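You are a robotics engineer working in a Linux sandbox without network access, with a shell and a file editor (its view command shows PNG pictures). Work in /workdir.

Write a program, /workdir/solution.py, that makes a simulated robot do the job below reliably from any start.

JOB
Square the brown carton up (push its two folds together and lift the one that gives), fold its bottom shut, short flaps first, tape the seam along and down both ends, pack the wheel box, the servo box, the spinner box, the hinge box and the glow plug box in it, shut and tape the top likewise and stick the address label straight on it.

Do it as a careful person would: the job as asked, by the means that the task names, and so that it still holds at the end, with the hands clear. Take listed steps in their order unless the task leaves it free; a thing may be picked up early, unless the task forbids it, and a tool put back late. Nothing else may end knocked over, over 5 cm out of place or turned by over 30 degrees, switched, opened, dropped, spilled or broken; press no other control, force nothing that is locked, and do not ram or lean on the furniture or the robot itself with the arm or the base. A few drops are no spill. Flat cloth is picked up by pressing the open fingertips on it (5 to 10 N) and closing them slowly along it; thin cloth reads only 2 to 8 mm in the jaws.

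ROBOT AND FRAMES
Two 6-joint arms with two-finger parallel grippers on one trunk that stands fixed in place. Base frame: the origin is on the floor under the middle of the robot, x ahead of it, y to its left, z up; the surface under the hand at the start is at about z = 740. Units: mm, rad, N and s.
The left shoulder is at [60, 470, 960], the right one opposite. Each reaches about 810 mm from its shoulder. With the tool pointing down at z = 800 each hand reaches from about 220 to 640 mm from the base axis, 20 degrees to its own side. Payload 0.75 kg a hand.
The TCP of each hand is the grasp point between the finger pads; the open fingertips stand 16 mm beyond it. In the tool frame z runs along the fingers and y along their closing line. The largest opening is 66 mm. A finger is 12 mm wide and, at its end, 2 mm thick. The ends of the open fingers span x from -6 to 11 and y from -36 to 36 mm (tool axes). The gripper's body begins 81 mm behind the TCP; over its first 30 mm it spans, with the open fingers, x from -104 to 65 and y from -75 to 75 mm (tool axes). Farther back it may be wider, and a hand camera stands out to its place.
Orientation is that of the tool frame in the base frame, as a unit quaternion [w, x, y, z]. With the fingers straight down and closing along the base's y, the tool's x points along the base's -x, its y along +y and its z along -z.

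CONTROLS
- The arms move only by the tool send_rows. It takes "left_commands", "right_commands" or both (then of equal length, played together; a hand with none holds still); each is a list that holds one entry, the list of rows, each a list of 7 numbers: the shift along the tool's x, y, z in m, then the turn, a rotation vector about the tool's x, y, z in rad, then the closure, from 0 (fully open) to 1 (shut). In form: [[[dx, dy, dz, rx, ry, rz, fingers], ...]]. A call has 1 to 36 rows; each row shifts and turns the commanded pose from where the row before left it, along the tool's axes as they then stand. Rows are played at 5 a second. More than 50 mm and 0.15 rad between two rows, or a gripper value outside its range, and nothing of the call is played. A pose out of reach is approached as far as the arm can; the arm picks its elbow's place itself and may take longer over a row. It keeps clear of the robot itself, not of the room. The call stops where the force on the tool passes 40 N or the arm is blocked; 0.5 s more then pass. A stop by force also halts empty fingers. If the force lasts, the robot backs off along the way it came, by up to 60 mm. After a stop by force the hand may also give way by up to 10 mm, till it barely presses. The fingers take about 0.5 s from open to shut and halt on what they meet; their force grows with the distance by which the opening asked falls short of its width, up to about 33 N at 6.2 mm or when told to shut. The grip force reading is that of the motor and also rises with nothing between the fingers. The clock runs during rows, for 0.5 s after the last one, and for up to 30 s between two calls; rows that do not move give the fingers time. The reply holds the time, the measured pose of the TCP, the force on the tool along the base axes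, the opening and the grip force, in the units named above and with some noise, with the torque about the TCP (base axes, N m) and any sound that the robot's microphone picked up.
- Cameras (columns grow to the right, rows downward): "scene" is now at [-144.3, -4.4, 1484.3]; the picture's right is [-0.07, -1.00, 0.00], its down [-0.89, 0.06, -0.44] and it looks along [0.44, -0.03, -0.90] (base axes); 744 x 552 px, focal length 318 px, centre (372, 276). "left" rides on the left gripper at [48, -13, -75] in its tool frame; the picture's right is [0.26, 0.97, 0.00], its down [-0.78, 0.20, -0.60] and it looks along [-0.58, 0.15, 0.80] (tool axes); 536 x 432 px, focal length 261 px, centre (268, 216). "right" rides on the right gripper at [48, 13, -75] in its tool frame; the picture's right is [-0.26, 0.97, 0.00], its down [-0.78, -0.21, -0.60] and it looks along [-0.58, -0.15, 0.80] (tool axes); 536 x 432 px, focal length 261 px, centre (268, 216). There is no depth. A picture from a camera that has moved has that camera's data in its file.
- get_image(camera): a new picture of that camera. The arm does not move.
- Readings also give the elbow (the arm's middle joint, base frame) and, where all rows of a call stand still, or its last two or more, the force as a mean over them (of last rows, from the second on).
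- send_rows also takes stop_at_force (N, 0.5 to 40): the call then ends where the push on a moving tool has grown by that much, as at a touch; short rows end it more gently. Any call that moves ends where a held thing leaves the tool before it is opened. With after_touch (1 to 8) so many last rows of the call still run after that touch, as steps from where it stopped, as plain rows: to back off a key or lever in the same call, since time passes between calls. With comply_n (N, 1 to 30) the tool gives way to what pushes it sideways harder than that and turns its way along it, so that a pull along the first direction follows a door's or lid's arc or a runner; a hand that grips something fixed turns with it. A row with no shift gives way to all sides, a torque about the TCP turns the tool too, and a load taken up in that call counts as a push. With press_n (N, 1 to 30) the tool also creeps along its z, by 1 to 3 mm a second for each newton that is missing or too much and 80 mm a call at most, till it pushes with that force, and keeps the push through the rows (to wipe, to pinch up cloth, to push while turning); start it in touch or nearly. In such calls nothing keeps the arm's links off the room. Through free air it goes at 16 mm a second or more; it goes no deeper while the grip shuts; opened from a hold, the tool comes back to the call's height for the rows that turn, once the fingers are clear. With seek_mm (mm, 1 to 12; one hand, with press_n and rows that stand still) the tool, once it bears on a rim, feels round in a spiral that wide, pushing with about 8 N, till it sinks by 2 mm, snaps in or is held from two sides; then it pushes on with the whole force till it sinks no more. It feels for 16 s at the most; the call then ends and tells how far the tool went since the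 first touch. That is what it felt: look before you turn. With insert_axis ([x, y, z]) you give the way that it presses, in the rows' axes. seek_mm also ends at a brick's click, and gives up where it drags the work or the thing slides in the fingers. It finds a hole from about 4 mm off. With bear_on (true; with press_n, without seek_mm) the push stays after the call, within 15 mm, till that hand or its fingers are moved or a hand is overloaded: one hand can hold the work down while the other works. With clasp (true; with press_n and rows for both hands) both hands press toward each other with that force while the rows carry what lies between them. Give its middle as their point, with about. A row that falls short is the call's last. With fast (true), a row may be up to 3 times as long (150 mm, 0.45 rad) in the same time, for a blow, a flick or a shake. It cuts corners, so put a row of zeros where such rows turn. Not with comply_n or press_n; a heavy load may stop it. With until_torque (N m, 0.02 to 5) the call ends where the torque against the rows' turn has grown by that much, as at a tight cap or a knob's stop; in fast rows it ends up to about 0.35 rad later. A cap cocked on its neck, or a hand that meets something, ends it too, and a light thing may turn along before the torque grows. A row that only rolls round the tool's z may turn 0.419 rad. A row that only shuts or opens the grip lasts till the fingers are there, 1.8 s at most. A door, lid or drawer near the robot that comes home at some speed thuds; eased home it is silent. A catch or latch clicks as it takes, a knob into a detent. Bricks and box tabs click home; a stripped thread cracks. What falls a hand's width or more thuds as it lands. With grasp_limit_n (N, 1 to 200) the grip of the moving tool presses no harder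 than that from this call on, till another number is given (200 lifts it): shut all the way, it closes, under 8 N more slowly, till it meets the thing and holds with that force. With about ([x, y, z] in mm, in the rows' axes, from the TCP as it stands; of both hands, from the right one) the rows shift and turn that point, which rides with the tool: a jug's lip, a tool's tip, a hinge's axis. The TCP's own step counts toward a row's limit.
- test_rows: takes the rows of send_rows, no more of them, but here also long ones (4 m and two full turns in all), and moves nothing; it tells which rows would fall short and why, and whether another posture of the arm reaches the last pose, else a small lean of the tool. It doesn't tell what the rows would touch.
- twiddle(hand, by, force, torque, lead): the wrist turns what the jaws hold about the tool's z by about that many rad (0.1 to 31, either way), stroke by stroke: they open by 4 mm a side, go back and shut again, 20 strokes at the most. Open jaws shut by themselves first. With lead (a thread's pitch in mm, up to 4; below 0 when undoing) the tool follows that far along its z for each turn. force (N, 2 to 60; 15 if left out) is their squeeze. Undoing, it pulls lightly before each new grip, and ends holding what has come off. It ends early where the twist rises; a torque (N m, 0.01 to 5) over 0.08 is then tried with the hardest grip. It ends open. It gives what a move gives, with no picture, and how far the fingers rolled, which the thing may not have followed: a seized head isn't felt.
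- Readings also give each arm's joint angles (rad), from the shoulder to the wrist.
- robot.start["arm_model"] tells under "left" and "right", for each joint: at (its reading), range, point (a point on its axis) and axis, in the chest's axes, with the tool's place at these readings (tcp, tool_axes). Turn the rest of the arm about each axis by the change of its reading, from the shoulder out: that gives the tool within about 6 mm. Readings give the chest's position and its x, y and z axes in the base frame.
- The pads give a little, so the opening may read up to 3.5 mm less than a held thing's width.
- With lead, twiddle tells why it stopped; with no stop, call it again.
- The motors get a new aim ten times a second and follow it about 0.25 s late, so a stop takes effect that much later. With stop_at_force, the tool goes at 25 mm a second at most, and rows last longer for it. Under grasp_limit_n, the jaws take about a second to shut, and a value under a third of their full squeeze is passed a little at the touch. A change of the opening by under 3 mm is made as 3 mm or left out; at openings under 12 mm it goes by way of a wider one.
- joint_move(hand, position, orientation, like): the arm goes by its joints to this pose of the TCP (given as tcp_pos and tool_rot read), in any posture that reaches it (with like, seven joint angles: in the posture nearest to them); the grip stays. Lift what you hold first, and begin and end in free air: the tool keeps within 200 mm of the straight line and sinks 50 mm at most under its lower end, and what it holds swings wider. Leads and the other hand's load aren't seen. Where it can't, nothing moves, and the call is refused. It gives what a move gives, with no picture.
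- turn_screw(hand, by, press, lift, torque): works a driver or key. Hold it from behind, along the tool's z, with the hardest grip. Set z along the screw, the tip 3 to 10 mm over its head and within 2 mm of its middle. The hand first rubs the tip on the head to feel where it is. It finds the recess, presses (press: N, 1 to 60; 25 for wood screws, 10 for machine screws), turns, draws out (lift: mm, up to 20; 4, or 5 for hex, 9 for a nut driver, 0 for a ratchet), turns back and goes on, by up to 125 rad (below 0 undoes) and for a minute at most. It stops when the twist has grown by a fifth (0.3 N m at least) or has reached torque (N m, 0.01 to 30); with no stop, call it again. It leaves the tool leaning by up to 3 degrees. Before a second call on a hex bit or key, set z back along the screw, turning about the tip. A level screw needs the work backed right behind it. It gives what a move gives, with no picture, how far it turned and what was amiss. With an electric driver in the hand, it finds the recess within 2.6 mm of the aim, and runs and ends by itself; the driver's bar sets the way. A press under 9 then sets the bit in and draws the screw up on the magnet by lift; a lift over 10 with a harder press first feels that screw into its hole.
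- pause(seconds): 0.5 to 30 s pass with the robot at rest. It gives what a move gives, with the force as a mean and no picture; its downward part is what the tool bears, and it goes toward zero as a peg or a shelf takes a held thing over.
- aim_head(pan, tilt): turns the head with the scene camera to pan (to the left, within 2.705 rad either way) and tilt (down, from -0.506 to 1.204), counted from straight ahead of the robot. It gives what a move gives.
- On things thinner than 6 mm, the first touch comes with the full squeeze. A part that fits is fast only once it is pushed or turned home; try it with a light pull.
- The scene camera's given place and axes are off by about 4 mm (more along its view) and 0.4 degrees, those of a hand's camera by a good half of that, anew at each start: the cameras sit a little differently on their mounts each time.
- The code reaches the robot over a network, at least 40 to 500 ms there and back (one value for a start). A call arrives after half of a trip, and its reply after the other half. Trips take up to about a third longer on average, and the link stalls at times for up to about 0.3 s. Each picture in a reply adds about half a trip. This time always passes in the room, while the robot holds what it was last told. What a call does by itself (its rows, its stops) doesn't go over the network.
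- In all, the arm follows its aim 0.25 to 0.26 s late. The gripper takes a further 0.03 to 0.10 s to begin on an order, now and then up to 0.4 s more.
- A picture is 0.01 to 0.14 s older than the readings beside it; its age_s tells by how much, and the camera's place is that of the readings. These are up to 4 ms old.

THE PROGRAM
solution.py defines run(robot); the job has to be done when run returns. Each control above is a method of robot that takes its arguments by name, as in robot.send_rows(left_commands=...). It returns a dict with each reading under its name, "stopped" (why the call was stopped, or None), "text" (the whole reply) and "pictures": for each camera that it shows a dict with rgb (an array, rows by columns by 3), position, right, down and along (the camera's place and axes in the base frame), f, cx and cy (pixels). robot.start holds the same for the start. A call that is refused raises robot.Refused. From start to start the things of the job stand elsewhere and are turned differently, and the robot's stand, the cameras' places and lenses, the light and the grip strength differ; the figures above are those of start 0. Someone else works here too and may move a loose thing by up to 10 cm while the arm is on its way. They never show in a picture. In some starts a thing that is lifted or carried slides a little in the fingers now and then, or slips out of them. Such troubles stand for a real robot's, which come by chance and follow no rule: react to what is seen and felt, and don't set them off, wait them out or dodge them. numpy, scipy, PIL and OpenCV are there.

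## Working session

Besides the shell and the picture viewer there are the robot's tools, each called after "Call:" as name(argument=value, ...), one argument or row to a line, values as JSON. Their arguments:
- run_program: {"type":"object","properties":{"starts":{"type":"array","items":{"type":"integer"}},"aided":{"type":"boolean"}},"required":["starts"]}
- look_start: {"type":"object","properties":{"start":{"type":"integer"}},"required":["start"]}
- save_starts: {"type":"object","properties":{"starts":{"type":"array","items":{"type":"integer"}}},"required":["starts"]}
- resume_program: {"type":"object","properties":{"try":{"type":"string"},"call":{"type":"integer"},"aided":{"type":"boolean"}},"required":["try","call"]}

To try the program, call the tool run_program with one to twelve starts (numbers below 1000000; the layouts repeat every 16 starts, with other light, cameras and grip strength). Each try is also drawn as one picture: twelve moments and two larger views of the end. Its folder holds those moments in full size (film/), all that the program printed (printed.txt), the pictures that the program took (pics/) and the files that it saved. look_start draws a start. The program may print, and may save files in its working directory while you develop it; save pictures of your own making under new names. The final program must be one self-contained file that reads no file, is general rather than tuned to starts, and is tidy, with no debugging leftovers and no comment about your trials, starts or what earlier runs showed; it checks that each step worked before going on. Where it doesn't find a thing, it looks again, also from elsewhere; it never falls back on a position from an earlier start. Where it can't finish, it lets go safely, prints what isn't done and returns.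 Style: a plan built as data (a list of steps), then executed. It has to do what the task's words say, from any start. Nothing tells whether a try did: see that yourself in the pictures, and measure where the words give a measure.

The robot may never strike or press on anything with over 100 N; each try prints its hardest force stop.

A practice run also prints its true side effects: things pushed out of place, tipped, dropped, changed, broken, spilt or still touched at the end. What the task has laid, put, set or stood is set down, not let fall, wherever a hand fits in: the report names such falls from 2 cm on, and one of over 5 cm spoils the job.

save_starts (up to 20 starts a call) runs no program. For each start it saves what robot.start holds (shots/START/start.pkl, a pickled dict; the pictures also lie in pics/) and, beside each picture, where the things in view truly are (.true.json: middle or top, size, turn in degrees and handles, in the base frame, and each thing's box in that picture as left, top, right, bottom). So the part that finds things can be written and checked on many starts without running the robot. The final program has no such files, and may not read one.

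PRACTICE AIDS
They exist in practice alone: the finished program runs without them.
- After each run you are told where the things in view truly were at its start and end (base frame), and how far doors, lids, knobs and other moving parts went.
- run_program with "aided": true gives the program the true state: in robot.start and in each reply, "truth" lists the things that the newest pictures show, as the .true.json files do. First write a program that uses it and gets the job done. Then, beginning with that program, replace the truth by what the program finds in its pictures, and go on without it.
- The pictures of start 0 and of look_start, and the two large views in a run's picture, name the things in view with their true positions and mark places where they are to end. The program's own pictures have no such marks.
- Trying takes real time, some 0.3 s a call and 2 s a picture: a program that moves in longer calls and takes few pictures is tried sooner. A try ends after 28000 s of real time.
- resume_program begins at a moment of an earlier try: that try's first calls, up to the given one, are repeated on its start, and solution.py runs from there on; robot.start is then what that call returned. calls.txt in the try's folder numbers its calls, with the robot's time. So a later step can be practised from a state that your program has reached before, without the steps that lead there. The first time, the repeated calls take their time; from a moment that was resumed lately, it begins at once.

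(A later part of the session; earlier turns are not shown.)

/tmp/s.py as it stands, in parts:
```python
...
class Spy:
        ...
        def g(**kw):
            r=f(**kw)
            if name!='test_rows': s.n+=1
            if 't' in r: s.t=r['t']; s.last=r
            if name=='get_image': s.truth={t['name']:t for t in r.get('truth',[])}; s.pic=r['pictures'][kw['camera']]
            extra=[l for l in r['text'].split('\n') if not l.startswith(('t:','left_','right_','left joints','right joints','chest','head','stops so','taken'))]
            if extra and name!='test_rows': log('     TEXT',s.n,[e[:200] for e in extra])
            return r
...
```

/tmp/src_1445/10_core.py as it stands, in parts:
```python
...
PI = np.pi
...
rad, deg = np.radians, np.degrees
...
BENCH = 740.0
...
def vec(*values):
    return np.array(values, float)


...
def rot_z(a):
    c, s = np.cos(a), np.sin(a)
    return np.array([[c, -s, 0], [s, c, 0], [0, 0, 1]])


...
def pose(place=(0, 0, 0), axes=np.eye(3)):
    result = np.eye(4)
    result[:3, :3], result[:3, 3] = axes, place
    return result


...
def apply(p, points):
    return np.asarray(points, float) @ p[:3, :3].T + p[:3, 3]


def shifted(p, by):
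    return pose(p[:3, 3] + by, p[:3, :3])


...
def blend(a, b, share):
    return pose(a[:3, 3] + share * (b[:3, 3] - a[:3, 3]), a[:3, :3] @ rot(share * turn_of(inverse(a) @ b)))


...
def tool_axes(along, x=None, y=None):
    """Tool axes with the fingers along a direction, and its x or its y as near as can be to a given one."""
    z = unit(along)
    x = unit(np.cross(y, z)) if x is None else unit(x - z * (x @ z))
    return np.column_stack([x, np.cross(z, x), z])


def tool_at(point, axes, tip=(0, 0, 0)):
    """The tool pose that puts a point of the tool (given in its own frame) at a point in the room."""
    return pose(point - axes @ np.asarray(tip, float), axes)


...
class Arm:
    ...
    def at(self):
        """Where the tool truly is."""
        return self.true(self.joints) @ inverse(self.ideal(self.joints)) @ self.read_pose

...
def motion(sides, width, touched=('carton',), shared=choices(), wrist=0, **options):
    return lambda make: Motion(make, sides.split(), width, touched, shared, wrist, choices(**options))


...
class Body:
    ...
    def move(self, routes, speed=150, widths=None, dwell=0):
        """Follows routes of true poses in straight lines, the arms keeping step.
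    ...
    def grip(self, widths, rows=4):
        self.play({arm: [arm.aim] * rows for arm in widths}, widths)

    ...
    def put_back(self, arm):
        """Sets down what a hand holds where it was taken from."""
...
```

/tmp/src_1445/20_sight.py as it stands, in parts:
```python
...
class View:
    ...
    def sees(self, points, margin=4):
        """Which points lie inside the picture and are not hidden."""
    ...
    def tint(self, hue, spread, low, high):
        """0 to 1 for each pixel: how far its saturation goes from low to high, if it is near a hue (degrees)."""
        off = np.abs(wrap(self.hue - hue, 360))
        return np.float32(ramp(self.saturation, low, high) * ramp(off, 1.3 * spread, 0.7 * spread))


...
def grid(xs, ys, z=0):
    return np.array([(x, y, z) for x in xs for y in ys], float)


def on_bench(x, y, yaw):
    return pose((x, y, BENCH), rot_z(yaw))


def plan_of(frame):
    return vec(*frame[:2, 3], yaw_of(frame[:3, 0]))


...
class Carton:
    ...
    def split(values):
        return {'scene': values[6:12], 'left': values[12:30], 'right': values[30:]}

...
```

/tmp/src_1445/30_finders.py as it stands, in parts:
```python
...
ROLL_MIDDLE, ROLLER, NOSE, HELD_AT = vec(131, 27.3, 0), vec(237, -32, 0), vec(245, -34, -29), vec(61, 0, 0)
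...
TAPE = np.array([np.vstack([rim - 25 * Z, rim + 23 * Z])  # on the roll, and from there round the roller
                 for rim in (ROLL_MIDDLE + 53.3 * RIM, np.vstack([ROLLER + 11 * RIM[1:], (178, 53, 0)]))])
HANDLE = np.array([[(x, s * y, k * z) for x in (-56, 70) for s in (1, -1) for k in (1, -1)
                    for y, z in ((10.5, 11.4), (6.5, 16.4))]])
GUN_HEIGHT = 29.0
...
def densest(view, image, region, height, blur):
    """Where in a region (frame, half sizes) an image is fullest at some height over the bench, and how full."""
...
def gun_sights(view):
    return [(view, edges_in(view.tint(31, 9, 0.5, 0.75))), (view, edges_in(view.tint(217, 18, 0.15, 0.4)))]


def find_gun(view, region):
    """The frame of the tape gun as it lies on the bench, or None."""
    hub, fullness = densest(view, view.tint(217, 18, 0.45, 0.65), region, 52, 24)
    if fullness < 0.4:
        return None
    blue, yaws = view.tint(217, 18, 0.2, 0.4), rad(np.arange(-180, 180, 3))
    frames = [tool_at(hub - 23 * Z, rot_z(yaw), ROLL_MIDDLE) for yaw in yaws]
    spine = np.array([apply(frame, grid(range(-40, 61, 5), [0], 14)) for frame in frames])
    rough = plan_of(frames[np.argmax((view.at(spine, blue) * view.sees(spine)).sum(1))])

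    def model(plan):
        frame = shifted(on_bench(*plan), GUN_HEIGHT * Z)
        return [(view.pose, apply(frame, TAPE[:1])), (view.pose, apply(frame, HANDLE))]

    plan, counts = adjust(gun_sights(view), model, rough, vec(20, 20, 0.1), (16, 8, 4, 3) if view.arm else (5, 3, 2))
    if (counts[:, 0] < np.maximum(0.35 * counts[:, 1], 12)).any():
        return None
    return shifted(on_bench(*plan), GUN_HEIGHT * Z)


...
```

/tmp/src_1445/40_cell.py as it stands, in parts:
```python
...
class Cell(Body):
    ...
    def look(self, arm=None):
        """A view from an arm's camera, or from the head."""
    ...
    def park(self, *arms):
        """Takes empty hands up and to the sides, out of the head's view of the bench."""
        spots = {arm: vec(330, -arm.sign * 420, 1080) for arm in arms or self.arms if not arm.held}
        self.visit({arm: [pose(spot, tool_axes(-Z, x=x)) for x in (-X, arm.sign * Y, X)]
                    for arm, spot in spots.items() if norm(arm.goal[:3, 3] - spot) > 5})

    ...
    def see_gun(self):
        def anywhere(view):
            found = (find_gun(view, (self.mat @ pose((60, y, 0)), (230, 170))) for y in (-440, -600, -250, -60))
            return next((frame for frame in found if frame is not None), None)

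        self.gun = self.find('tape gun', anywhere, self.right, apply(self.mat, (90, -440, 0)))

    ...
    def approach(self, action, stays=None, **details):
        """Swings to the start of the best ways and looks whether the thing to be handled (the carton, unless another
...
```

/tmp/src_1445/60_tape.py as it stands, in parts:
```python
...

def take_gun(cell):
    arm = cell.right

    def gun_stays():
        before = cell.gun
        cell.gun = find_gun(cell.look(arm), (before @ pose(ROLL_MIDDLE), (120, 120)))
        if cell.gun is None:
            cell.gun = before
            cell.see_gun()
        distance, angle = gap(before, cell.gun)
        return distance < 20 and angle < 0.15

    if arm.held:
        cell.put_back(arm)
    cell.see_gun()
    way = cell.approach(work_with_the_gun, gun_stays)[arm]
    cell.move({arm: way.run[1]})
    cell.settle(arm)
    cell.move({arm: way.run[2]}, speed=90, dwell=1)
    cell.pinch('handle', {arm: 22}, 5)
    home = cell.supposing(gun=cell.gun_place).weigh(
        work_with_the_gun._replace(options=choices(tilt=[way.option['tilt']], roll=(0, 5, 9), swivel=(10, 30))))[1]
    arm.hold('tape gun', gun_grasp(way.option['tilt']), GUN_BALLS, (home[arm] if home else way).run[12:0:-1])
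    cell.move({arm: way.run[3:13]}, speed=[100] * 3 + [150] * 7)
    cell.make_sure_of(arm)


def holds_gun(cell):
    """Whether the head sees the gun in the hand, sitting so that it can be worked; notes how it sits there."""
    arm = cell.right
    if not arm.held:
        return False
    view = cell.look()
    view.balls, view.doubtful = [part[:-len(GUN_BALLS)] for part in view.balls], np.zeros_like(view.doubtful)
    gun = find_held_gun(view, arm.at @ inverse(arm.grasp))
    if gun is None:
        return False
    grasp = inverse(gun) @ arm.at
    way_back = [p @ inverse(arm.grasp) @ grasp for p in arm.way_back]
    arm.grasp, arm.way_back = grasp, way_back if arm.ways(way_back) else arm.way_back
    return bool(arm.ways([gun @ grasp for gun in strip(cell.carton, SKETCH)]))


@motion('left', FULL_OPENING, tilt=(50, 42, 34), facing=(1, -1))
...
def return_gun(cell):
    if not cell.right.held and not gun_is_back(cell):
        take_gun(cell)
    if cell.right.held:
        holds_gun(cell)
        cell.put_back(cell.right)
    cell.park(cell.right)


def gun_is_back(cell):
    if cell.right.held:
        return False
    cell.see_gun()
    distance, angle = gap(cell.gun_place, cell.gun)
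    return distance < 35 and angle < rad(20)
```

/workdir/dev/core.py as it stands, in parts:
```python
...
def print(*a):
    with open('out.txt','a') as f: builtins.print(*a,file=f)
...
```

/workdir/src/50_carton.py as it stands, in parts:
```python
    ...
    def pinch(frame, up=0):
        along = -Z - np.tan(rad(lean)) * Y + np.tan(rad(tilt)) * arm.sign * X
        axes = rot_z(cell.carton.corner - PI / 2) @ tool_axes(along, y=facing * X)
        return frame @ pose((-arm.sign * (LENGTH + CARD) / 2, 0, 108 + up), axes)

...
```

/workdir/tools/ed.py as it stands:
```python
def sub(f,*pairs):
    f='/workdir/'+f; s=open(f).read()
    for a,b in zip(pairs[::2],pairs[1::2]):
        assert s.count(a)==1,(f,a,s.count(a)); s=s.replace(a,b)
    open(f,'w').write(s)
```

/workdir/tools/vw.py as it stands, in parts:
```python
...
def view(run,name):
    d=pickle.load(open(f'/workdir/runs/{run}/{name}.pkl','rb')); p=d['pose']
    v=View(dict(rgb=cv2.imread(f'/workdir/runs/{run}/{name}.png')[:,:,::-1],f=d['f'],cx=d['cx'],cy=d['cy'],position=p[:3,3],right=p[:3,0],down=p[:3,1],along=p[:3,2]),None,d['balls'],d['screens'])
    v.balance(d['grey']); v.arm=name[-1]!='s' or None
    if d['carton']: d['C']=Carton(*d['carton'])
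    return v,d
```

```bash
cd /workdir; rm -rf /tmp/src_1545; cp -r src /tmp/src_1545; python3 - <<'E'
exec(open('/workdir/tools/ed.py').read())
sub('src/30_finders.py','''def find_gun(view, region):
    """The frame of the tape gun as it lies on the bench, or None."""
    hub, fullness = densest(view, view.tint(217, 18, 0.45, 0.65), region, 52, 24)
    if fullness < 0.4:
        return None
    blue, yaws = view.tint(217, 18, 0.2, 0.4), rad(np.arange(-180, 180, 3))
    frames = [tool_at(hub - 23 * Z, rot_z(yaw), ROLL_MIDDLE) for yaw in yaws]
    spine = np.array([apply(frame, grid(range(-40, 61, 5), [0], 14)) for frame in frames])
    rough = plan_of(frames[np.argmax((view.at(spine, blue) * view.sees(spine)).sum(1))])

    def model(plan):
        frame = shifted(on_bench(*plan), GUN_HEIGHT * Z)
        return [(view.pose, apply(frame, TAPE[:1])), (view.pose, apply(frame, HANDLE))]

    plan, counts = adjust(gun_sights(view), model, rough, vec(20, 20, 0.1), (16, 8, 4, 3) if view.arm else (5, 3, 2))
    if (counts[:, 0] < np.maximum(0.35 * counts[:, 1], 12)).any():
        return None
    return shifted(on_bench(*plan), GUN_HEIGHT * Z)
''','''def find_roll(view, region, side):
    """The middle of the tape gun's roll, or None. On an overturned gun, the steel plate hides most of the blue hub."""
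    if side > 0:
        hub, fullness = densest(view, view.tint(217, 18, 0.45, 0.65), region, 52, 24)
        return hub - 23 * Z if fullness > 0.4 else None
    orange = view.tint(31, 9, 0.5, 0.75)
    near = densest(view, orange, region, GUN_HEIGHT - 4, 30)[0]
    roll, support = search(view, orange, TAPE[:1] - ROLL_MIDDLE, pose(near), 60, [0], 3)
    return roll[:3, 3] if support > 0.3 else None


def find_gun(view, region, side):
    """The frame of the tape gun as it lies on the bench on its steel plate (side 1) or overturned (-1), or None."""
    roll = find_roll(view, region, side)
    if roll is None:
        return None
    blue, yaws, lying = view.tint(217, 18, 0.2, 0.4), rad(np.arange(-180, 180, 3)), np.diag([1, side, side])
    frames = [tool_at(roll, rot_z(yaw) @ lying, ROLL_MIDDLE) for yaw in yaws]
    spine = np.array([apply(frame, grid(range(-40, 61, 5), [0], 14 * side)) for frame in frames])
    rough = plan_of(frames[np.argmax((view.at(spine, blue) * view.sees(spine)).sum(1))])

    def placed(plan):
        return pose((*plan[:2], roll[2]), rot_z(plan[2]) @ lying)

    def model(plan):
        return [(view.pose, apply(placed(plan), part)) for part in (TAPE[:1], HANDLE)]

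    plan, counts = adjust(gun_sights(view), model, rough, vec(20, 20, 0.1), (16, 8, 4, 3) if view.arm else (5, 3, 2))
    return placed(plan) if (counts[:, 0] >= np.maximum(0.35 * counts[:, 1], 12)).all() else None
''')
sub('src/40_cell.py','''            found = (find_gun(view, (self.mat @ pose((60, y, 0)), (230, 170))) for y in (-440, -600, -250, -60))
''','''            found = (find_gun(view, (self.mat @ pose((60, y, 0)), (230, 170)), side)
                     for side in (1, -1) for y in (-440, -600, -250, -60))
''')
sub('src/60_tape.py','''def take_gun(cell):
    arm = cell.right

    def gun_stays():
        before = cell.gun
        cell.gun = find_gun(cell.look(arm), (before @ pose(ROLL_MIDDLE), (120, 120)))
''','''@motion('right', 50, ('gun handle', 'gun head'), facing=(1, -1), direction=(1, -1), skew=(0, 15, -15))
def turning_of_the_gun(cell, _, facing, direction, skew):
    """Held by the end of its handle, the gun pivots in the fingers till it hangs from them. The hand rolls it over
    so, stands it on its nose in its place, and lets it down."""
    def hand(gun, ahead, up):
        axes = tool_axes((np.tan(rad(25)), 0, -1), y=-facing * Y)
        return on_bench(*plan_of(gun)) @ pose((ahead - 15, 0, gun[2, 3] - BENCH + up), axes)

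    home = cell.gun_place @ pose(axes=rot_z(rad(skew)))
    lifting = [hand(cell.gun, *key) for key in ((-20, 125), (0, 60), (0, 0), (20, 130), (80, 320))]
    laying = [hand(home, 260 * (1 - np.cos(dip)), 260 * np.sin(dip)) for dip in rad(np.linspace(75, 0, 6))]
    rolling = [blend(lifting[-1], shifted(laying[0], 70 * Z), share) @ pose(axes=rot_z(direction * share * PI))
               for share in (0.25, 0.5, 0.75, 1)]
    return lifting + rolling + [p @ pose(axes=rot_z(PI)) for p in laying + [hand(home, -20, 90)]]


def grasp_gun(cell, action):
    """Grasps the handle in the best way of a motion that begins so. Returns that way."""
    arm = cell.right

    def gun_stays():
        before = cell.gun
        cell.gun = find_gun(cell.look(arm), (before @ pose(ROLL_MIDDLE), (120, 120)), before[2, 2])
''','''    if arm.held:
        cell.put_back(arm)
    cell.see_gun()
    way = cell.approach(work_with_the_gun, gun_stays)[arm]
''','''    way = cell.approach(action, gun_stays)[arm]
''','''    cell.pinch('handle', {arm: 22}, 5)
''','''    cell.pinch('handle', {arm: 22}, 5)
    return way


def turn_gun_over(cell):
    """Rights a gun that has fallen on its back."""
    arm, way = cell.right, grasp_gun(cell, turning_of_the_gun)
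    cell.move({arm: way.run[3:-1]}, speed=100, dwell=1)
    cell.grip({arm: 40})
    cell.move({arm: way.run[-1]})
    cell.gun = cell.gun_place
    cell.park(arm)


def take_gun(cell):
    arm = cell.right
    if arm.held:
        cell.put_back(arm)
    cell.see_gun()
    if cell.gun[2, 2] < 0:
        turn_gun_over(cell)
        cell.see_gun()
    way = grasp_gun(cell, work_with_the_gun)
''','''    if not cell.right.held and not gun_is_back(cell):
        take_gun(cell)
''','''    if not cell.right.held and not gun_is_back(cell):
        (take_gun if cell.gun[2, 2] > 0 else turn_gun_over)(cell)
''')
E
cat tools/st.py; cat > /tmp/t.py <<'E'
exec(open('/workdir/tools/vw.py').read())
import glob,time
_a=adjust
def adjust(*a):
    r=_a(*a); print('      counts',r[1].tolist()); return r
_s=search
def search(*a):
    r=_s(*a); print('      search',r[0][:3,3].round(),round(r[1],2)); return r
for run,names in (('126_start171','v038s v045s v046s v047r v048r v049r'),):
  for n in names.split():
    v,d=view(run,n)
    for side in (1,-1):
      for y in (-440,-600,-250,-60):
        t=time.time(); g=find_gun(v,(d['mat']@pose((60,y,0)),(230,170)),side)
        if g is not None: print(n,side,y,plan_of(g)[:2].round(),deg(plan_of(g)[2]).round(1),g[2,3],'%.2f'%(time.time()-t)); break
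E
python3 /tmp/t.py
```

```text
# helper: from st import *; c=state('064_start15','05')  -> cell with dry Body (no robot)
import sys,os
_a=sys.argv; sys.argv=['dry']; exec(open('/workdir/tools/dry.py').read().split("if __name__=='__main__'")[0]); sys.argv=_a
def state(run,nn):
    G['register'](); n,number,k,c=pickle.load(open(f'/workdir/runs/{run}/state_{nn}.pkl','rb'))
    class Rb: Refused=KeyError; n=0; t=0; k=0
    c.robot=Rb(); return c
v038s 1 -440 [ 362. -547.] 4.3 769.0 0.07
v045s -1 -440 [ 240. -522.] -3.7 765.0 0.08
v046s -1 -440 [ 241. -521.] -3.9 765.0 0.08
```

```bash
cd /workdir; ls; diff -r src /tmp/src_1545; ls runs | tail -20; cat dev/x4.py
```

```text
dev
pics
runs
shots
solution.py
src
start0
tools
v
diff -r src/30_finders.py /tmp/src_1545/30_finders.py
90,104c90,93
< def find_roll(view, region, side):
<     """The middle of the tape gun's roll, or None. On an overturned gun, the steel plate hides most of the blue hub."""
<     if side > 0:
<         hub, fullness = densest(view, view.tint(217, 18, 0.45, 0.65), region, 52, 24)
<         return hub - 23 * Z if fullness > 0.4 else None
<     orange = view.tint(31, 9, 0.5, 0.75)
<     near = densest(view, orange, region, GUN_HEIGHT - 4, 30)[0]
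<     roll, support = search(view, orange, TAPE[:1] - ROLL_MIDDLE, pose(near), 60, [0], 3)
<     return roll[:3, 3] if support > 0.3 else None
< 
< 
< def find_gun(view, region, side):
<     """The frame of the tape gun as it lies on the bench on its steel plate (side 1) or overturned (-1), or None."""
<     roll = find_roll(view, region, side)
<     if roll is None:
---
> def find_gun(view, region):
>     """The frame of the tape gun as it lies on the bench, or None."""
>     hub, fullness = densest(view, view.tint(217, 18, 0.45, 0.65), region, 52, 24)
>     if fullness < 0.4:
106,108c95,97
<     blue, yaws, lying = view.tint(217, 18, 0.2, 0.4), rad(np.arange(-180, 180, 3)), np.diag([1, side, side])
<     frames = [tool_at(roll, rot_z(yaw) @ lying, ROLL_MIDDLE) for yaw in yaws]
<     spine = np.array([apply(frame, grid(range(-40, 61, 5), [0], 14 * side)) for frame in frames])
---
>     blue, yaws = view.tint(217, 18, 0.2, 0.4), rad(np.arange(-180, 180, 3))
>     frames = [tool_at(hub - 23 * Z, rot_z(yaw), ROLL_MIDDLE) for yaw in yaws]
>     spine = np.array([apply(frame, grid(range(-40, 61, 5), [0], 14)) for frame in frames])
111,113d99
<     def placed(plan):
<         return pose((*plan[:2], roll[2]), rot_z(plan[2]) @ lying)
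< 
115c101,102
<         return [(view.pose, apply(placed(plan), part)) for part in (TAPE[:1], HANDLE)]
---
>         frame = shifted(on_bench(*plan), GUN_HEIGHT * Z)
>         return [(view.pose, apply(frame, TAPE[:1])), (view.pose, apply(frame, HANDLE))]
118c105,107
<     return placed(plan) if (counts[:, 0] >= np.maximum(0.35 * counts[:, 1], 12)).all() else None
---
>     if (counts[:, 0] < np.maximum(0.35 * counts[:, 1], 12)).any():
>         return None
>     return shifted(on_bench(*plan), GUN_HEIGHT * Z)
diff -r src/40_cell.py /tmp/src_1545/40_cell.py
132,133c132
<             found = (find_gun(view, (self.mat @ pose((60, y, 0)), (230, 170)), side)
<                      for side in (1, -1) for y in (-440, -600, -250, -60))
---
>             found = (find_gun(view, (self.mat @ pose((60, y, 0)), (230, 170))) for y in (-440, -600, -250, -60))
diff -r src/60_tape.py /tmp/src_1545/60_tape.py
71,88c71
< @motion('right', 50, ('gun handle', 'gun head'), facing=(1, -1), direction=(1, -1), skew=(0, 15, -15))
< def turning_of_the_gun(cell, _, facing, direction, skew):
<     """Held by the end of its handle, the gun pivots in the fingers till it hangs from them. The hand rolls it over
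<     so, stands it on its nose in its place, and lets it down."""
<     def hand(gun, ahead, up):
<         axes = tool_axes((np.tan(rad(25)), 0, -1), y=-facing * Y)
<         return on_bench(*plan_of(gun)) @ pose((ahead - 15, 0, gun[2, 3] - BENCH + up), axes)
< 
<     home = cell.gun_place @ pose(axes=rot_z(rad(skew)))
<     lifting = [hand(cell.gun, *key) for key in ((-20, 125), (0, 60), (0, 0), (20, 130), (80, 320))]
<     laying = [hand(home, 260 * (1 - np.cos(dip)), 260 * np.sin(dip)) for dip in rad(np.linspace(75, 0, 6))]
<     rolling = [blend(lifting[-1], shifted(laying[0], 70 * Z), share) @ pose(axes=rot_z(direction * share * PI))
<                for share in (0.25, 0.5, 0.75, 1)]
<     return lifting + rolling + [p @ pose(axes=rot_z(PI)) for p in laying + [hand(home, -20, 90)]]
< 
< 
< def grasp_gun(cell, action):
<     """Grasps the handle in the best way of a motion that begins so. Returns that way."""
---
> def take_gun(cell):
93c76
<         cell.gun = find_gun(cell.look(arm), (before @ pose(ROLL_MIDDLE), (120, 120)), before[2, 2])
---
>         cell.gun = find_gun(cell.look(arm), (before @ pose(ROLL_MIDDLE), (120, 120)))
100c83,86
<     way = cell.approach(action, gun_stays)[arm]
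---
>     if arm.held:
>         cell.put_back(arm)
>     cell.see_gun()
>     way = cell.approach(work_with_the_gun, gun_stays)[arm]
105,126d90
<     return way
< 
< 
< def turn_gun_over(cell):
<     """Rights a gun that has fallen on its back."""
<     arm, way = cell.right, grasp_gun(cell, turning_of_the_gun)
<     cell.move({arm: way.run[3:-1]}, speed=100, dwell=1)
<     cell.grip({arm: 40})
<     cell.move({arm: way.run[-1]})
<     cell.gun = cell.gun_place
<     cell.park(arm)
< 
< 
< def take_gun(cell):
<     arm = cell.right
<     if arm.held:
<         cell.put_back(arm)
<     cell.see_gun()
<     if cell.gun[2, 2] < 0:
<         turn_gun_over(cell)
<         cell.see_gun()
<     way = grasp_gun(cell, work_with_the_gun)
243c207
<         (take_gun if cell.gun[2, 2] > 0 else turn_gun_over)(cell)
---
>         take_gun(cell)
119_start166
119_start175
120_start165
121_start165
122_start165
123_start165
124_start165
125_start165
126_start167
126_start168
126_start169
126_start170
126_start171
126_start172
126_start173
126_start174
126_start176
126_start177
126_start181
126_start182
def peek(cell,arm,eye,target):
    eye,target=apply(cell.carton.frame,eye),apply(cell.carton.frame,target); az=yaw_of(target-eye)
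    try:
        if cell.visit({arm:[cell.camera_at(arm,eye,target,az+r) for r in(0,PI,.5,-.5,2.5,-2.5,1.5,-1.5)]},{arm:66}): cell.look(arm)
        else: log('no peek',eye)
        cell.park(arm)
    except Trouble: pass
def experiment(cell,number):
    if not steps(cell,number,LAST) or LAST<99: return
    peek(cell,cell.left,(290,-20,110),(110,0,10)); peek(cell,cell.right,(-260,70,130),(-110,0,10))
```

```bash
cd /workdir; cat src/60_tape.py; cat runs/126_start171/calls.txt | sed -n 140,175p
```

```text
# ---------------------------------------------------------------- taping

GUN_BALLS = np.array([(-45, 0, 0, 20), (-15, 0, 0, 20), (15, 0, 0, 20), (50, 0, 0, 24), (131, 27, 0, 58),
                      (180, 0, 0, 36), (210, -18, 0, 32), (235, -30, 0, 28)], float)

# The roller's way in the carton's frame: along the seam, height, and the gun's forward lean in degrees.
# It lies inside the carton by as much as the soft arm needs to press the tape on.
TO_THE_FIRST_END = [(-160, 20, 0), (-140, 4, 0), (-134, 11, 0)]
ONTO_THE_TOP = [(-102, 66, 0), (-104, 76, 0), (-104, 76, 0), (-100, 51, 0), (-90, 51, 5), (-75, 51, 10), (-50, 51, 15)]
ALONG_THE_SEAM = [(0, 51, 20), (50, 51, 25), (90, 52, 30), (108, 54, 35), (130, 64, 45), (144, 76, 60), (141, 68, 70)]
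TO_THE_SECOND_END = [(136, 45, 84), (128, 45, 84)]
CUTTING = [(112, 11, 55), (122, 11, 40), (135, 11, 32), (165, 11, 32), (190, 26, 20)]
RETURNING = [(170, 135, 20), (-160, 135, 0)]
SKETCH = (TO_THE_FIRST_END[1:2] + ONTO_THE_TOP[::6] + ALONG_THE_SEAM[3:4] + TO_THE_SECOND_END[:1] + [(100, 18, 84)]
          + CUTTING[2:] + RETURNING)
PRIED = 2.5  # by how much the gun may force the fingers apart
DRIFTS = (8, 15, 0, 8)  # guesses at how far the leaning gun's weight bends the roller aside, unseen by the motors

# Where the tape has to show.
SEAM_SPOTS = grid(range(-95, 96, 19), [0], LONG_HINGE + CARD)
END_SPOTS = np.array([(LENGTH / 2 + CARD, 0, LONG_HINGE - depth) for depth in (9, 18, 27, 36)])


def gun_at(frame, along, height, lean):
    return frame @ tool_at(vec(along, 0, height), np.column_stack([-Z, -X, Y]) @ rot_z(rad(lean)), ROLLER)


def gun_ready(carton):
    """Where the gun hangs nose down beside the carton."""
    return gun_at(carton.base, -160, 215, 0)


def strip(carton, keys, drift=0):
    """The gun's poses along part of a strip. Low down it leans less, to keep the hand above the robot's stand."""
    return [gun_at(carton.frame @ pose(-drift * np.sin(rad(lean)) * Y), along, height,
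                   min(lean, np.interp(carton.frame[2, 3] + height - BENCH, (40, 98, 130), (64, 76, 84))))
            for along, height, lean in keys]


def raising(cell, roll, swivel):
    """The gun's poses as it is tipped up steeply on its nose, so that it does not twist in the fingers, and then
    lifted. A little roll and swivel at the outset lead the wrist past its limits."""
    end, yaw, nose = gun_ready(cell.carton), yaw_of(cell.gun[:3, 0]), apply(cell.gun, NOSE)
    poses = []
    for share in np.linspace(0, 1, 4):
        axes = rot_z(yaw + share * rad(swivel)) @ rot_y(share * PI / 4) @ rot_x(rad(roll) * (1 - share ** 2))
        poses.append(tool_at(nose - 54 * share * heading(yaw), axes, NOSE))
    yaw += rad(swivel)
    first, last, turn = apply(poses[-1], HELD_AT), apply(end, HELD_AT), (yaw_of(end[:3, 2]) - yaw) % (2 * PI)
    too_far = cell.right.outward(cell.gun) * max(0, norm((cell.gun[:3, 3] - cell.right.shoulder)[:2]) - 350)
    for share, dip, rise, drawn_in in ((0, 59, 0, 0.8), (0.1, 62, 0.5, 1), (0.3, 66, 0.9, 1), (0.45, 70, 1, 0.7),
                                       (0.6, 75, 1, 0.4), (0.8, 85, 1, 0.2), (1, 90, 1, 0)):
        axes = rot_z(yaw + share * turn) @ rot_y(rad(dip))
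        first[2] = (nose + axes @ (HELD_AT - NOSE))[2]
        place = first + (last - first) * (share ** 1.5, share ** 1.5, rise) - drawn_in * too_far
        poses.append(tool_at(place, axes, HELD_AT))
    return poses


def gun_grasp(tilt):
    return tool_at(HELD_AT - 16 * Z, tool_axes((np.sin(rad(tilt)), 0, -np.cos(rad(tilt))), y=-Y), 17 * Z)


@motion('right', 50, ('gun handle', 'gun head', 'carton'), tilt=(37, 44, 30), roll=(0, 5, 9), swivel=(10, 30))
def work_with_the_gun(cell, _, tilt, roll, swivel):
    """From where the hand looks at the gun, where it grasps it, how it lifts it, and a sketch of the taping."""
    run = [gun @ gun_grasp(tilt) for gun in raising(cell, roll, swivel) + strip(cell.carton, SKETCH)]
    return [shifted(run[0], cell.gun[:3, :3] @ by) for by in ((-50, -15, 125), (-5, -roll, 60))] + run


@motion('right', 50, ('gun handle', 'gun head'), facing=(1, -1), direction=(1, -1), skew=(0, 15, -15))
def turning_of_the_gun(cell, _, facing, direction, skew):
    """Held by the end of its handle, the gun pivots in the fingers till it hangs from them. The hand rolls it over
    so, stands it on its nose in its place, and lets it down."""
    def hand(gun, ahead, up):
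        axes = tool_axes((np.tan(rad(25)), 0, -1), y=-facing * Y)
        return on_bench(*plan_of(gun)) @ pose((ahead - 15, 0, gun[2, 3] - BENCH + up), axes)

    home = cell.gun_place @ pose(axes=rot_z(rad(skew)))
    lifting = [hand(cell.gun, *key) for key in ((-20, 125), (0, 60), (0, 0), (20, 130), (80, 320))]
    laying = [hand(home, 260 * (1 - np.cos(dip)), 260 * np.sin(dip)) for dip in rad(np.linspace(75, 0, 6))]
    rolling = [blend(lifting[-1], shifted(laying[0], 70 * Z), share) @ pose(axes=rot_z(direction * share * PI))
               for share in (0.25, 0.5, 0.75, 1)]
    return lifting + rolling + [p @ pose(axes=rot_z(PI)) for p in laying + [hand(home, -20, 90)]]


def grasp_gun(cell, action):
    """Grasps the handle in the best way of a motion that begins so. Returns that way."""
    arm = cell.right

    def gun_stays():
        before = cell.gun
        cell.gun = find_gun(cell.look(arm), (before @ pose(ROLL_MIDDLE), (120, 120)), before[2, 2])
        if cell.gun is None:
            cell.gun = before
            cell.see_gun()
        distance, angle = gap(before, cell.gun)
        return distance < 20 and angle < 0.15

    way = cell.approach(action, gun_stays)[arm]
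    cell.move({arm: way.run[1]})
    cell.settle(arm)
    cell.move({arm: way.run[2]}, speed=90, dwell=1)
    cell.pinch('handle', {arm: 22}, 5)
    return way


def turn_gun_over(cell):
    """Rights a gun that has fallen on its back."""
    arm, way = cell.right, grasp_gun(cell, turning_of_the_gun)
    cell.move({arm: way.run[3:-1]}, speed=100, dwell=1)
    cell.grip({arm: 40})
    cell.move({arm: way.run[-1]})
    cell.gun = cell.gun_place
    cell.park(arm)


def take_gun(cell):
    arm = cell.right
    if arm.held:
        cell.put_back(arm)
    cell.see_gun()
    if cell.gun[2, 2] < 0:
        turn_gun_over(cell)
        cell.see_gun()
    way = grasp_gun(cell, work_with_the_gun)
    home = cell.supposing(gun=cell.gun_place).weigh(
        work_with_the_gun._replace(options=choices(tilt=[way.option['tilt']], roll=(0, 5, 9), swivel=(10, 30))))[1]
    arm.hold('tape gun', gun_grasp(way.option['tilt']), GUN_BALLS, (home[arm] if home else way).run[12:0:-1])
    cell.move({arm: way.run[3:13]}, speed=[100] * 3 + [150] * 7)
    cell.make_sure_of(arm)


def holds_gun(cell):
    """Whether the head sees the gun in the hand, sitting so that it can be worked; notes how it sits there."""
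    arm = cell.right
    if not arm.held:
        return False
    view = cell.look()
    view.balls, view.doubtful = [part[:-len(GUN_BALLS)] for part in view.balls], np.zeros_like(view.doubtful)
    gun = find_held_gun(view, arm.at @ inverse(arm.grasp))
    if gun is None:
        return False
    grasp = inverse(gun) @ arm.at
    way_back = [p @ inverse(arm.grasp) @ grasp for p in arm.way_back]
    arm.grasp, arm.way_back = grasp, way_back if arm.ways(way_back) else arm.way_back
    return bool(arm.ways([gun @ grasp for gun in strip(cell.carton, SKETCH)]))


@motion('left', FULL_OPENING, tilt=(50, 42, 34), facing=(1, -1))
def hold_on_both_flaps(cell, _, tilt, facing):
    axes = tool_axes(-Z - np.tan(rad(tilt)) * X, y=facing * Y)
    return [cell.carton.frame @ tool_at(vec(55, 0, z), axes, TIP - 8.5 * facing * X) for z in (112, 87, 26)]


@motion('left', 0, lean=(0.6, 0.9, 1.2))
def hold_beside_the_seam(cell, _, lean):
    axes = tool_axes((-lean, 1, -1), x=Y)
    return [cell.carton.frame @ tool_at(vec(30, -56, z), axes, TIP - 8.5 * X) for z in (100, 34)]


def tape_seam(cell):
    """The left hand holds the flaps shut while the gun runs up one end, along the seam and down the other end.
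    The fingers let the gun twist at little more than the force that the tape needs. So on each end the roller presses
    in by small steps until the tape is heard to take, and keeps pressing further in as it rolls."""
    (left, right), sag = cell.arms, np.zeros(3)

    def roll(keys, speed=35):
        guns = strip(cell.carton, keys, DRIFTS[cell.attempt])
        cell.move({right: [shifted(gun, -sag) @ right.grasp for gun in guns]}, speed)

    def press_on(steps, height, lean):
        girth = right.width
        for along in steps:
            roll([(along, height, lean)])
            if 'rip' in cell.heard or right.width > girth + PRIED:
                break
        return along

    if cell.attempt and not holds_gun(cell):
        take_gun(cell)
        if not holds_gun(cell):
            raise Trouble('the tape gun does not sit well in the hand')
    holding = cell.approach(hold_on_both_flaps)
    cell.settle(left)
    cell.move(legs(holding, 1), speed=50)
    cell.carton = with_flaps(cell.carton, LONG, 90)
    cell.move({right: gun_ready(cell.carton) @ right.grasp})
    roll(TO_THE_FIRST_END[:1], 120)
    cell.settle(right)
    roll(TO_THE_FIRST_END[1:], 70)
    roll([(press_on(range(-112, -79, 4), 11, 0) + 10, 52, 0)] + ONTO_THE_TOP)
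    cell.move({left: shifted(left.goal, vec(0, 20, 60))})
    holding = cell.choose(hold_beside_the_seam)
    cell.swing(holding, {left: 0})
    cell.move(legs(holding, 1), speed=50)
    roll(ALONG_THE_SEAM, 45)
    seam = cell.carton.frame[:3, 0]
    sag = apply(right.at @ inverse(right.grasp), ROLLER) - apply(right.goal @ inverse(right.grasp), ROLLER)
    sag -= seam * (sag @ seam)
    roll(TO_THE_SECOND_END, 20)
    roll([(press_on(range(120, 87, -4), 45, 84) - 10, 11, 84)] + CUTTING, [35] * 4 + [60] * 2)
    cell.move(legs(holding, 0, 1))
    cell.park(left)
    sag = np.zeros(3)
    roll(RETURNING, 150)
    cell.move({right: gun_ready(cell.carton) @ right.grasp})
    cell.make_sure_of(right)


def shows_tape(view, carton, spots):
    """Whether tape shows, by its redder colour, at those of some spots on the carton that are in view."""
    on, beside = (np.mean([view.at(apply(carton.frame, spots + y * Y), view.redness) for y in offsets], 0)
                  for offsets in ((-12, -7, 7, 12), (-54, -44, 44, 54)))
    seen = view.sees(apply(carton.frame, spots))
    return seen.any() and (on > 1.2 * beside)[seen].all()


def is_taped(cell):
    """Whether the head sees tape all along the seam and down the end that faces it."""
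    return shows_tape(carton=cell.see_carton(), view=cell.look(), spots=np.vstack([SEAM_SPOTS, END_SPOTS]))


def hidden_end_is_taped(cell):
    arm, frame = cell.right, cell.carton.frame
    spots = END_SPOTS * (-1, 1, 1)
    target, eyes = apply(frame, spots[1]), apply(frame, [(-250, 70, 130), (-230, 100, 160), (-215, 130, 200)])
    if not cell.visit({arm: [cell.camera_at(arm, eye, target, yaw_of(target - eye) + roll)
                             for eye in eyes for roll in (0, 0.6, -0.6)]}, {arm: FULL_OPENING}):
        raise Trouble("no way is found to look at the carton's hidden end")
    return shows_tape(cell.look(arm), cell.carton, spots)


def mend_tape(cell):
    """Tapes once more, if a first look has found the hidden end bare."""
    if cell.attempt:
        tape_seam(cell)
        return_gun(cell)


def return_gun(cell):
    if not cell.right.held and not gun_is_back(cell):
        (take_gun if cell.gun[2, 2] > 0 else turn_gun_over)(cell)
    if cell.right.held:
        holds_gun(cell)
        cell.put_back(cell.right)
    cell.park(cell.right)


def gun_is_back(cell):
    if cell.right.held:
        return False
    cell.see_gun()
    distance, angle = gap(cell.gun_place, cell.gun)
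    return distance < 35 and angle < rad(20)
140 294.4 s joint_move
141 296.0 s send_rows
142 298.0 s send_rows
143 305.9 s send_rows
144 308.3 s send_rows
145 312.4 s send_rows
146 313.4 s send_rows
147 314.2 s send_rows
148 321.9 s send_rows
149 323.1 s send_rows
150 325.8 s send_rows
151 330.0 s send_rows
152 331.1 s send_rows
153 331.2 s get_image
154 331.5 s get_image
155 331.8 s get_image
156 332.9 s send_rows
157 340.4 s send_rows
158 341.2 s joint_move
159 342.0 s joint_move
160 343.5 s send_rows
161 344.9 s send_rows
162 347.4 s send_rows
163 347.5 s get_image
164 352.1 s send_rows
165 352.2 s get_image
166 354.1 s send_rows
167 354.2 s get_image
168 356.2 s send_rows
169 356.4 s get_image
170 359.6 s send_rows
171 359.7 s get_image
172 360.0 s get_image
173 362.1 s send_rows
174 362.2 s get_image
175 364.1 s send_rows
```

```bash
cd /workdir; cat tools/build.py; ls dev; cat dev/harness.py 2>/dev/null | head -150
```

```text
# build.py [last=N] [exp=dev/x.py] [runs/X/state_NN.pkl] -> solution.py = src + harness (+ experiment, + embedded state)
# build.py final -> solution.py = src/*.py
import os,json,sys,glob,base64,zlib,ast,pickletools
s='\n\n'.join(open(f).read() for f in sorted(glob.glob('/workdir/src/*.py')))
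A=sys.argv[1:]; opt=dict(a.split('=') for a in A if '=' in a); st=[a for a in A if a.endswith('.pkl')]
if 'final' not in A:
    s+=open('/workdir/dev/harness.py').read()+(open(opt['exp']).read() if 'exp' in opt else '')+'\nLAST=%s\n'%opt.get('last',99)
    blobs=[]
    for f in st:   # several states: the one whose camera matches robot.start is used
        raw=open(f,'rb').read(); d=os.path.dirname(f); n=next(a for o,a,p in pickletools.genops(raw) if o.name.startswith('BININT'))
        key={c:json.load(open(g[0]))['f'] for c in('scene','left','right') for g in [glob.glob(f'/workdir/runs/*_{d.split("_")[-1]}/pics/000_{c}.json')] if g}
        blobs.append((key,base64.b64encode(zlib.compress(raw)).decode())); print(os.path.basename(d),'call',n)
    s+='STATE=%r\n'%blobs
ast.parse(s); open(opt.get('out','/workdir/solution.py'),'w').write(s)
base0.py
cal2v.py
cal_start2.py
core.py
e10.py
e11.py
e12.py
e13.py
e14.py
e15.py
e16.py
e17.py
e18.py
e19.py
e2.py
e20.py
e21.py
e22.py
e23.py
e24.py
e25.py
e26.py
e27.py
e28.py
e29.py
e3.py
e30.py
e4.py
e5.py
e6.py
e7.py
e8.py
e9.py
harness.py
lib1.py
lib2.py
old
r1.py
r2.py
r3.py
r4.py
x1.py
x10.py
x11.py
x12.py
x13.py
x14.py
x15.py
x16.py
x17.py
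x18.py
x19.py
x2.py
x20.py
x21.py
x22.py
x23.py
x24.py
x25.py
x26.py
x27.py
x28.py
x29.py
x3.py
x30.py
x4.py
x5.py
x6.py
x8.py
x9.py
xl.py
xr.py

# ================= development harness =================
import pickle, builtins, base64, traceback, zlib, time, sys, types
np.set_printoptions(precision=1, suppress=True, linewidth=200)
def log(*a):
    with open('out.txt','a') as f: builtins.print(*a,file=f)
def register():
    m=sys.modules.setdefault('sol',types.ModuleType('sol'))
    for k,v in list(globals().items()):
        if isinstance(v,type) and v.__module__ in('<run_path>','__main__','sol'): v.__module__='sol'; setattr(m,k,v)
class Spy:
    def __init__(s,robot): s.r=robot; s.start=robot.start; s.Refused=robot.Refused; s.n=0; s.truth={}; s.k=0; s.t=0; s.step=''; s.last=robot.start
    def __getattr__(s,name):
        f=getattr(s.r,name)
        def g(**kw):
            r=f(**kw)
            if name!='test_rows': s.n+=1
            if 't' in r: s.t=r['t']; s.last=r
            if name=='get_image': s.truth={t['name']:t for t in r.get('truth',[])}; s.pic=r['pictures'][kw['camera']]
            extra=[l for l in r['text'].split('\n') if not l.startswith(('t:','left_','right_','left joints','right joints','chest','head','stops so','taken'))]
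            if extra and name!='test_rows': log('     TEXT',s.n,[e[:200] for e in extra])
            return r
        return g
VERB=[1]
_play=Body.play
def _p(self,tracks,widths=None):
    goals={a:a.true(t[-1]) for a,t in tracks.items()}
    try: _play(self,tracks,widths)
    finally:
      if VERB[0]: log(f'    m {self.robot.n:3d} {self.robot.t:4.0f}s',*[f"{a.side[0]}{g[:3,3].round().astype(int)} e{a.at[:3,3]-g[:3,3]} {deg(gap(a.at,g)[1]):.1f} F{vec(*self.robot.last[a.side+'_ft_force']).round().astype(int)} w{a.width} g{self.robot.last[a.side+'_grasp_force']:.0f}" for a,g in goals.items()])
Body.play=_p
_choose=Body.choose
def _c(self,action,**details):
    ways=_choose(self,action,**details); width,obstacles,make=action.width,self.obstacles(*action.touched),action.make
    for a,w in ways.items():
        g=self.gaps(a,w.track,width,obstacles,ways[self.other(a)].track if len(ways)>1 else [self.other(a).aim])
        log('   way',make.__name__,a.side[0],{k:(plan_of(v).round() if np.ndim(v)==2 else v) for k,v in w.option.items()},'cost %.1f'%w.cost,'slack %.2f q5 %.2f q3 %.2f'%(a.slack(w.track),np.abs(w.track[:,4]).min(),w.track[:,2].min()),{k:round(v) for k,v in g.items() if v<12 and k!='bench'})
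    return ways
Body.choose=_c
def truth_line(T):
    s=' '.join(''.join(w[0] for w in n.split()[2:])+'='+str(int(t['now'])) for n,t in sorted(T.items()) if 'now' in t and 'brown' in n)
    for n in('brown carton','brown carton inside'):
        if n in T: s+=f" {n[-3:]}{T[n].get('centre') or T[n].get('top')} {T[n]['yaw']} {T[n].get('tilt')}"
    return s
_look=Cell.look
def _l(self,arm=None):
    v=_look(self,arm); r=self.robot; r.k+=1; p=r.pic; cam=arm.side if arm else 'scene'
    if hasattr(r,'r') and r.step!='survey the bench' or not arm:
        f=f'v{r.k:03d}{cam[0]}'; cv2.imwrite(f+'.png',p['rgb'][:,:,::-1],[cv2.IMWRITE_PNG_COMPRESSION,1])
        pickle.dump(dict(pose=v.pose,f=p['f'],cx=p['cx'],cy=p['cy'],balls=v.balls,screens=v.screens,grey=self.greys.get(cam),truth=r.truth,step=r.step,call=r.n,mat=self.mat,at=[a.at for a in self.arms],grasp=[a.grasp for a in self.arms],
            carton=self.carton and (self.carton.stance,self.carton.plan,self.carton.corner,self.carton.flaps)),open(f+'.pkl','wb'))
        log('    look',f,r.n,truth_line(r.truth) if not arm else '')
    return v
Cell.look=_l
_see=Cell.see_carton
def _s(self,*o):
    c=_see(self,*o); log('   carton',c.stance,c.plan[:2].round(),'az %.0f corner %.0f'%(deg(c.plan[2]),deg(c.corner)),deg(c.flaps).round(),'sup %.2f'%c.support); return c
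Cell.see_carton=_s
_init=Trouble.__init__
def _t(self,*a): log('  TROUBLE',*a); _init(self,*a)
Trouble.__init__=_t
def save(cell,name,number=0):
    r=cell.robot; cell.robot=None; register()
    d=cell.doubtful; cell.doubtful=None if d is None else d.astype('u1')
    pickle.dump((r.n,number,r.k,cell),open(f'state_{name}.pkl','wb')); cell.robot=r; cell.doubtful=d
def begin(robot):
    if not STATE: return Cell(robot),0
    register(); S=robot.start; states=[pickle.loads(zlib.decompress(base64.b64decode(e[1]))) for e in STATE]
    def off(i):
        if 'right_tcp_pos' in S: return sum(norm(a.read_pose[:3,3]-S[a.side+'_tcp_pos']) for a in states[i][3].arms)
        return sum(abs(STATE[i][0].get(c,0)-p['f']) for c,p in (S.get('pictures') or {}).items())
    robot.n,number,robot.k,cell=states[min(range(len(states)),key=off)]; cell.robot=robot
    if cell.doubtful is not None: cell.doubtful=np.float32(cell.doubtful)
    for k,v in dict(trail=[],attempt=0,label_on_top=None,gun_place=cell.gun).items(): cell.__dict__.setdefault(k,v)
    for a in cell.arms:
        if not hasattr(a,'grasp'): a.hold(None)
        a.__dict__.setdefault('force',np.zeros(3))
    return cell,number
def steps(cell,first,last=99):
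    for number,step in list(enumerate(PLAN))[first:last]:
        r=cell.robot; r.step=step.name; log(f'== {number} {step.name} (call {r.n}, {r.t:.0f}s, cpu {time.process_time():.0f})')
        def check(*a,step=step):
            ok=step.check(*a)
            if not ok: log('  CHECK FAILED',step.name)
            return ok
        amiss=carry_out(cell,step._replace(check=check))
        if amiss: log('GAVE UP',step.name,amiss); let_go(cell)
        if amiss and step.needed: return False
        save(cell,f'{number+1:02d}',number+1)
    log('END',cell.robot.n,'%.0fs'%cell.robot.t); return True
def experiment(cell,number): steps(cell,number,LAST)
def run(robot):
    try: experiment(*begin(Spy(robot)))
    except Exception: log(traceback.format_exc())
_cal=calibrate
def calibrate(*a):
    r=_cal(*a); log('   agreeing',r[2],'head',r[1]['scene'][:3],deg(r[1]['scene'][3:])); return r
_fhg=find_held_gun
def find_held_gun(view,frame):
    g=_fhg(view,frame); log('   gun',g is not None and (apply(inverse(frame)@g,ROLLER)-ROLLER,deg(turn_of(inverse(frame)@g)))); return g
_st=shows_tape
def shows_tape(view,carton,spots):
    on,beside=(np.mean([view.at(apply(carton.frame,spots+y*Y),view.redness) for y in o],0) for o in((-12,-7,7,12),(-54,-44,44,54)))
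    log('   tape',(on/beside*100*view.sees(apply(carton.frame,spots))).astype(int)); return _st(view,carton,spots)
_fit=fit
def fit(*a,**k):
    r=_fit(*a,**k); who={'holds_label':'held','label_is_on':'on'}.get(sys._getframe(1).f_code.co_name)
    if who: log('  ',who,r[0][:2],'%.1f %.2f'%(deg(r[0][2]),r[1]))
    return r
```

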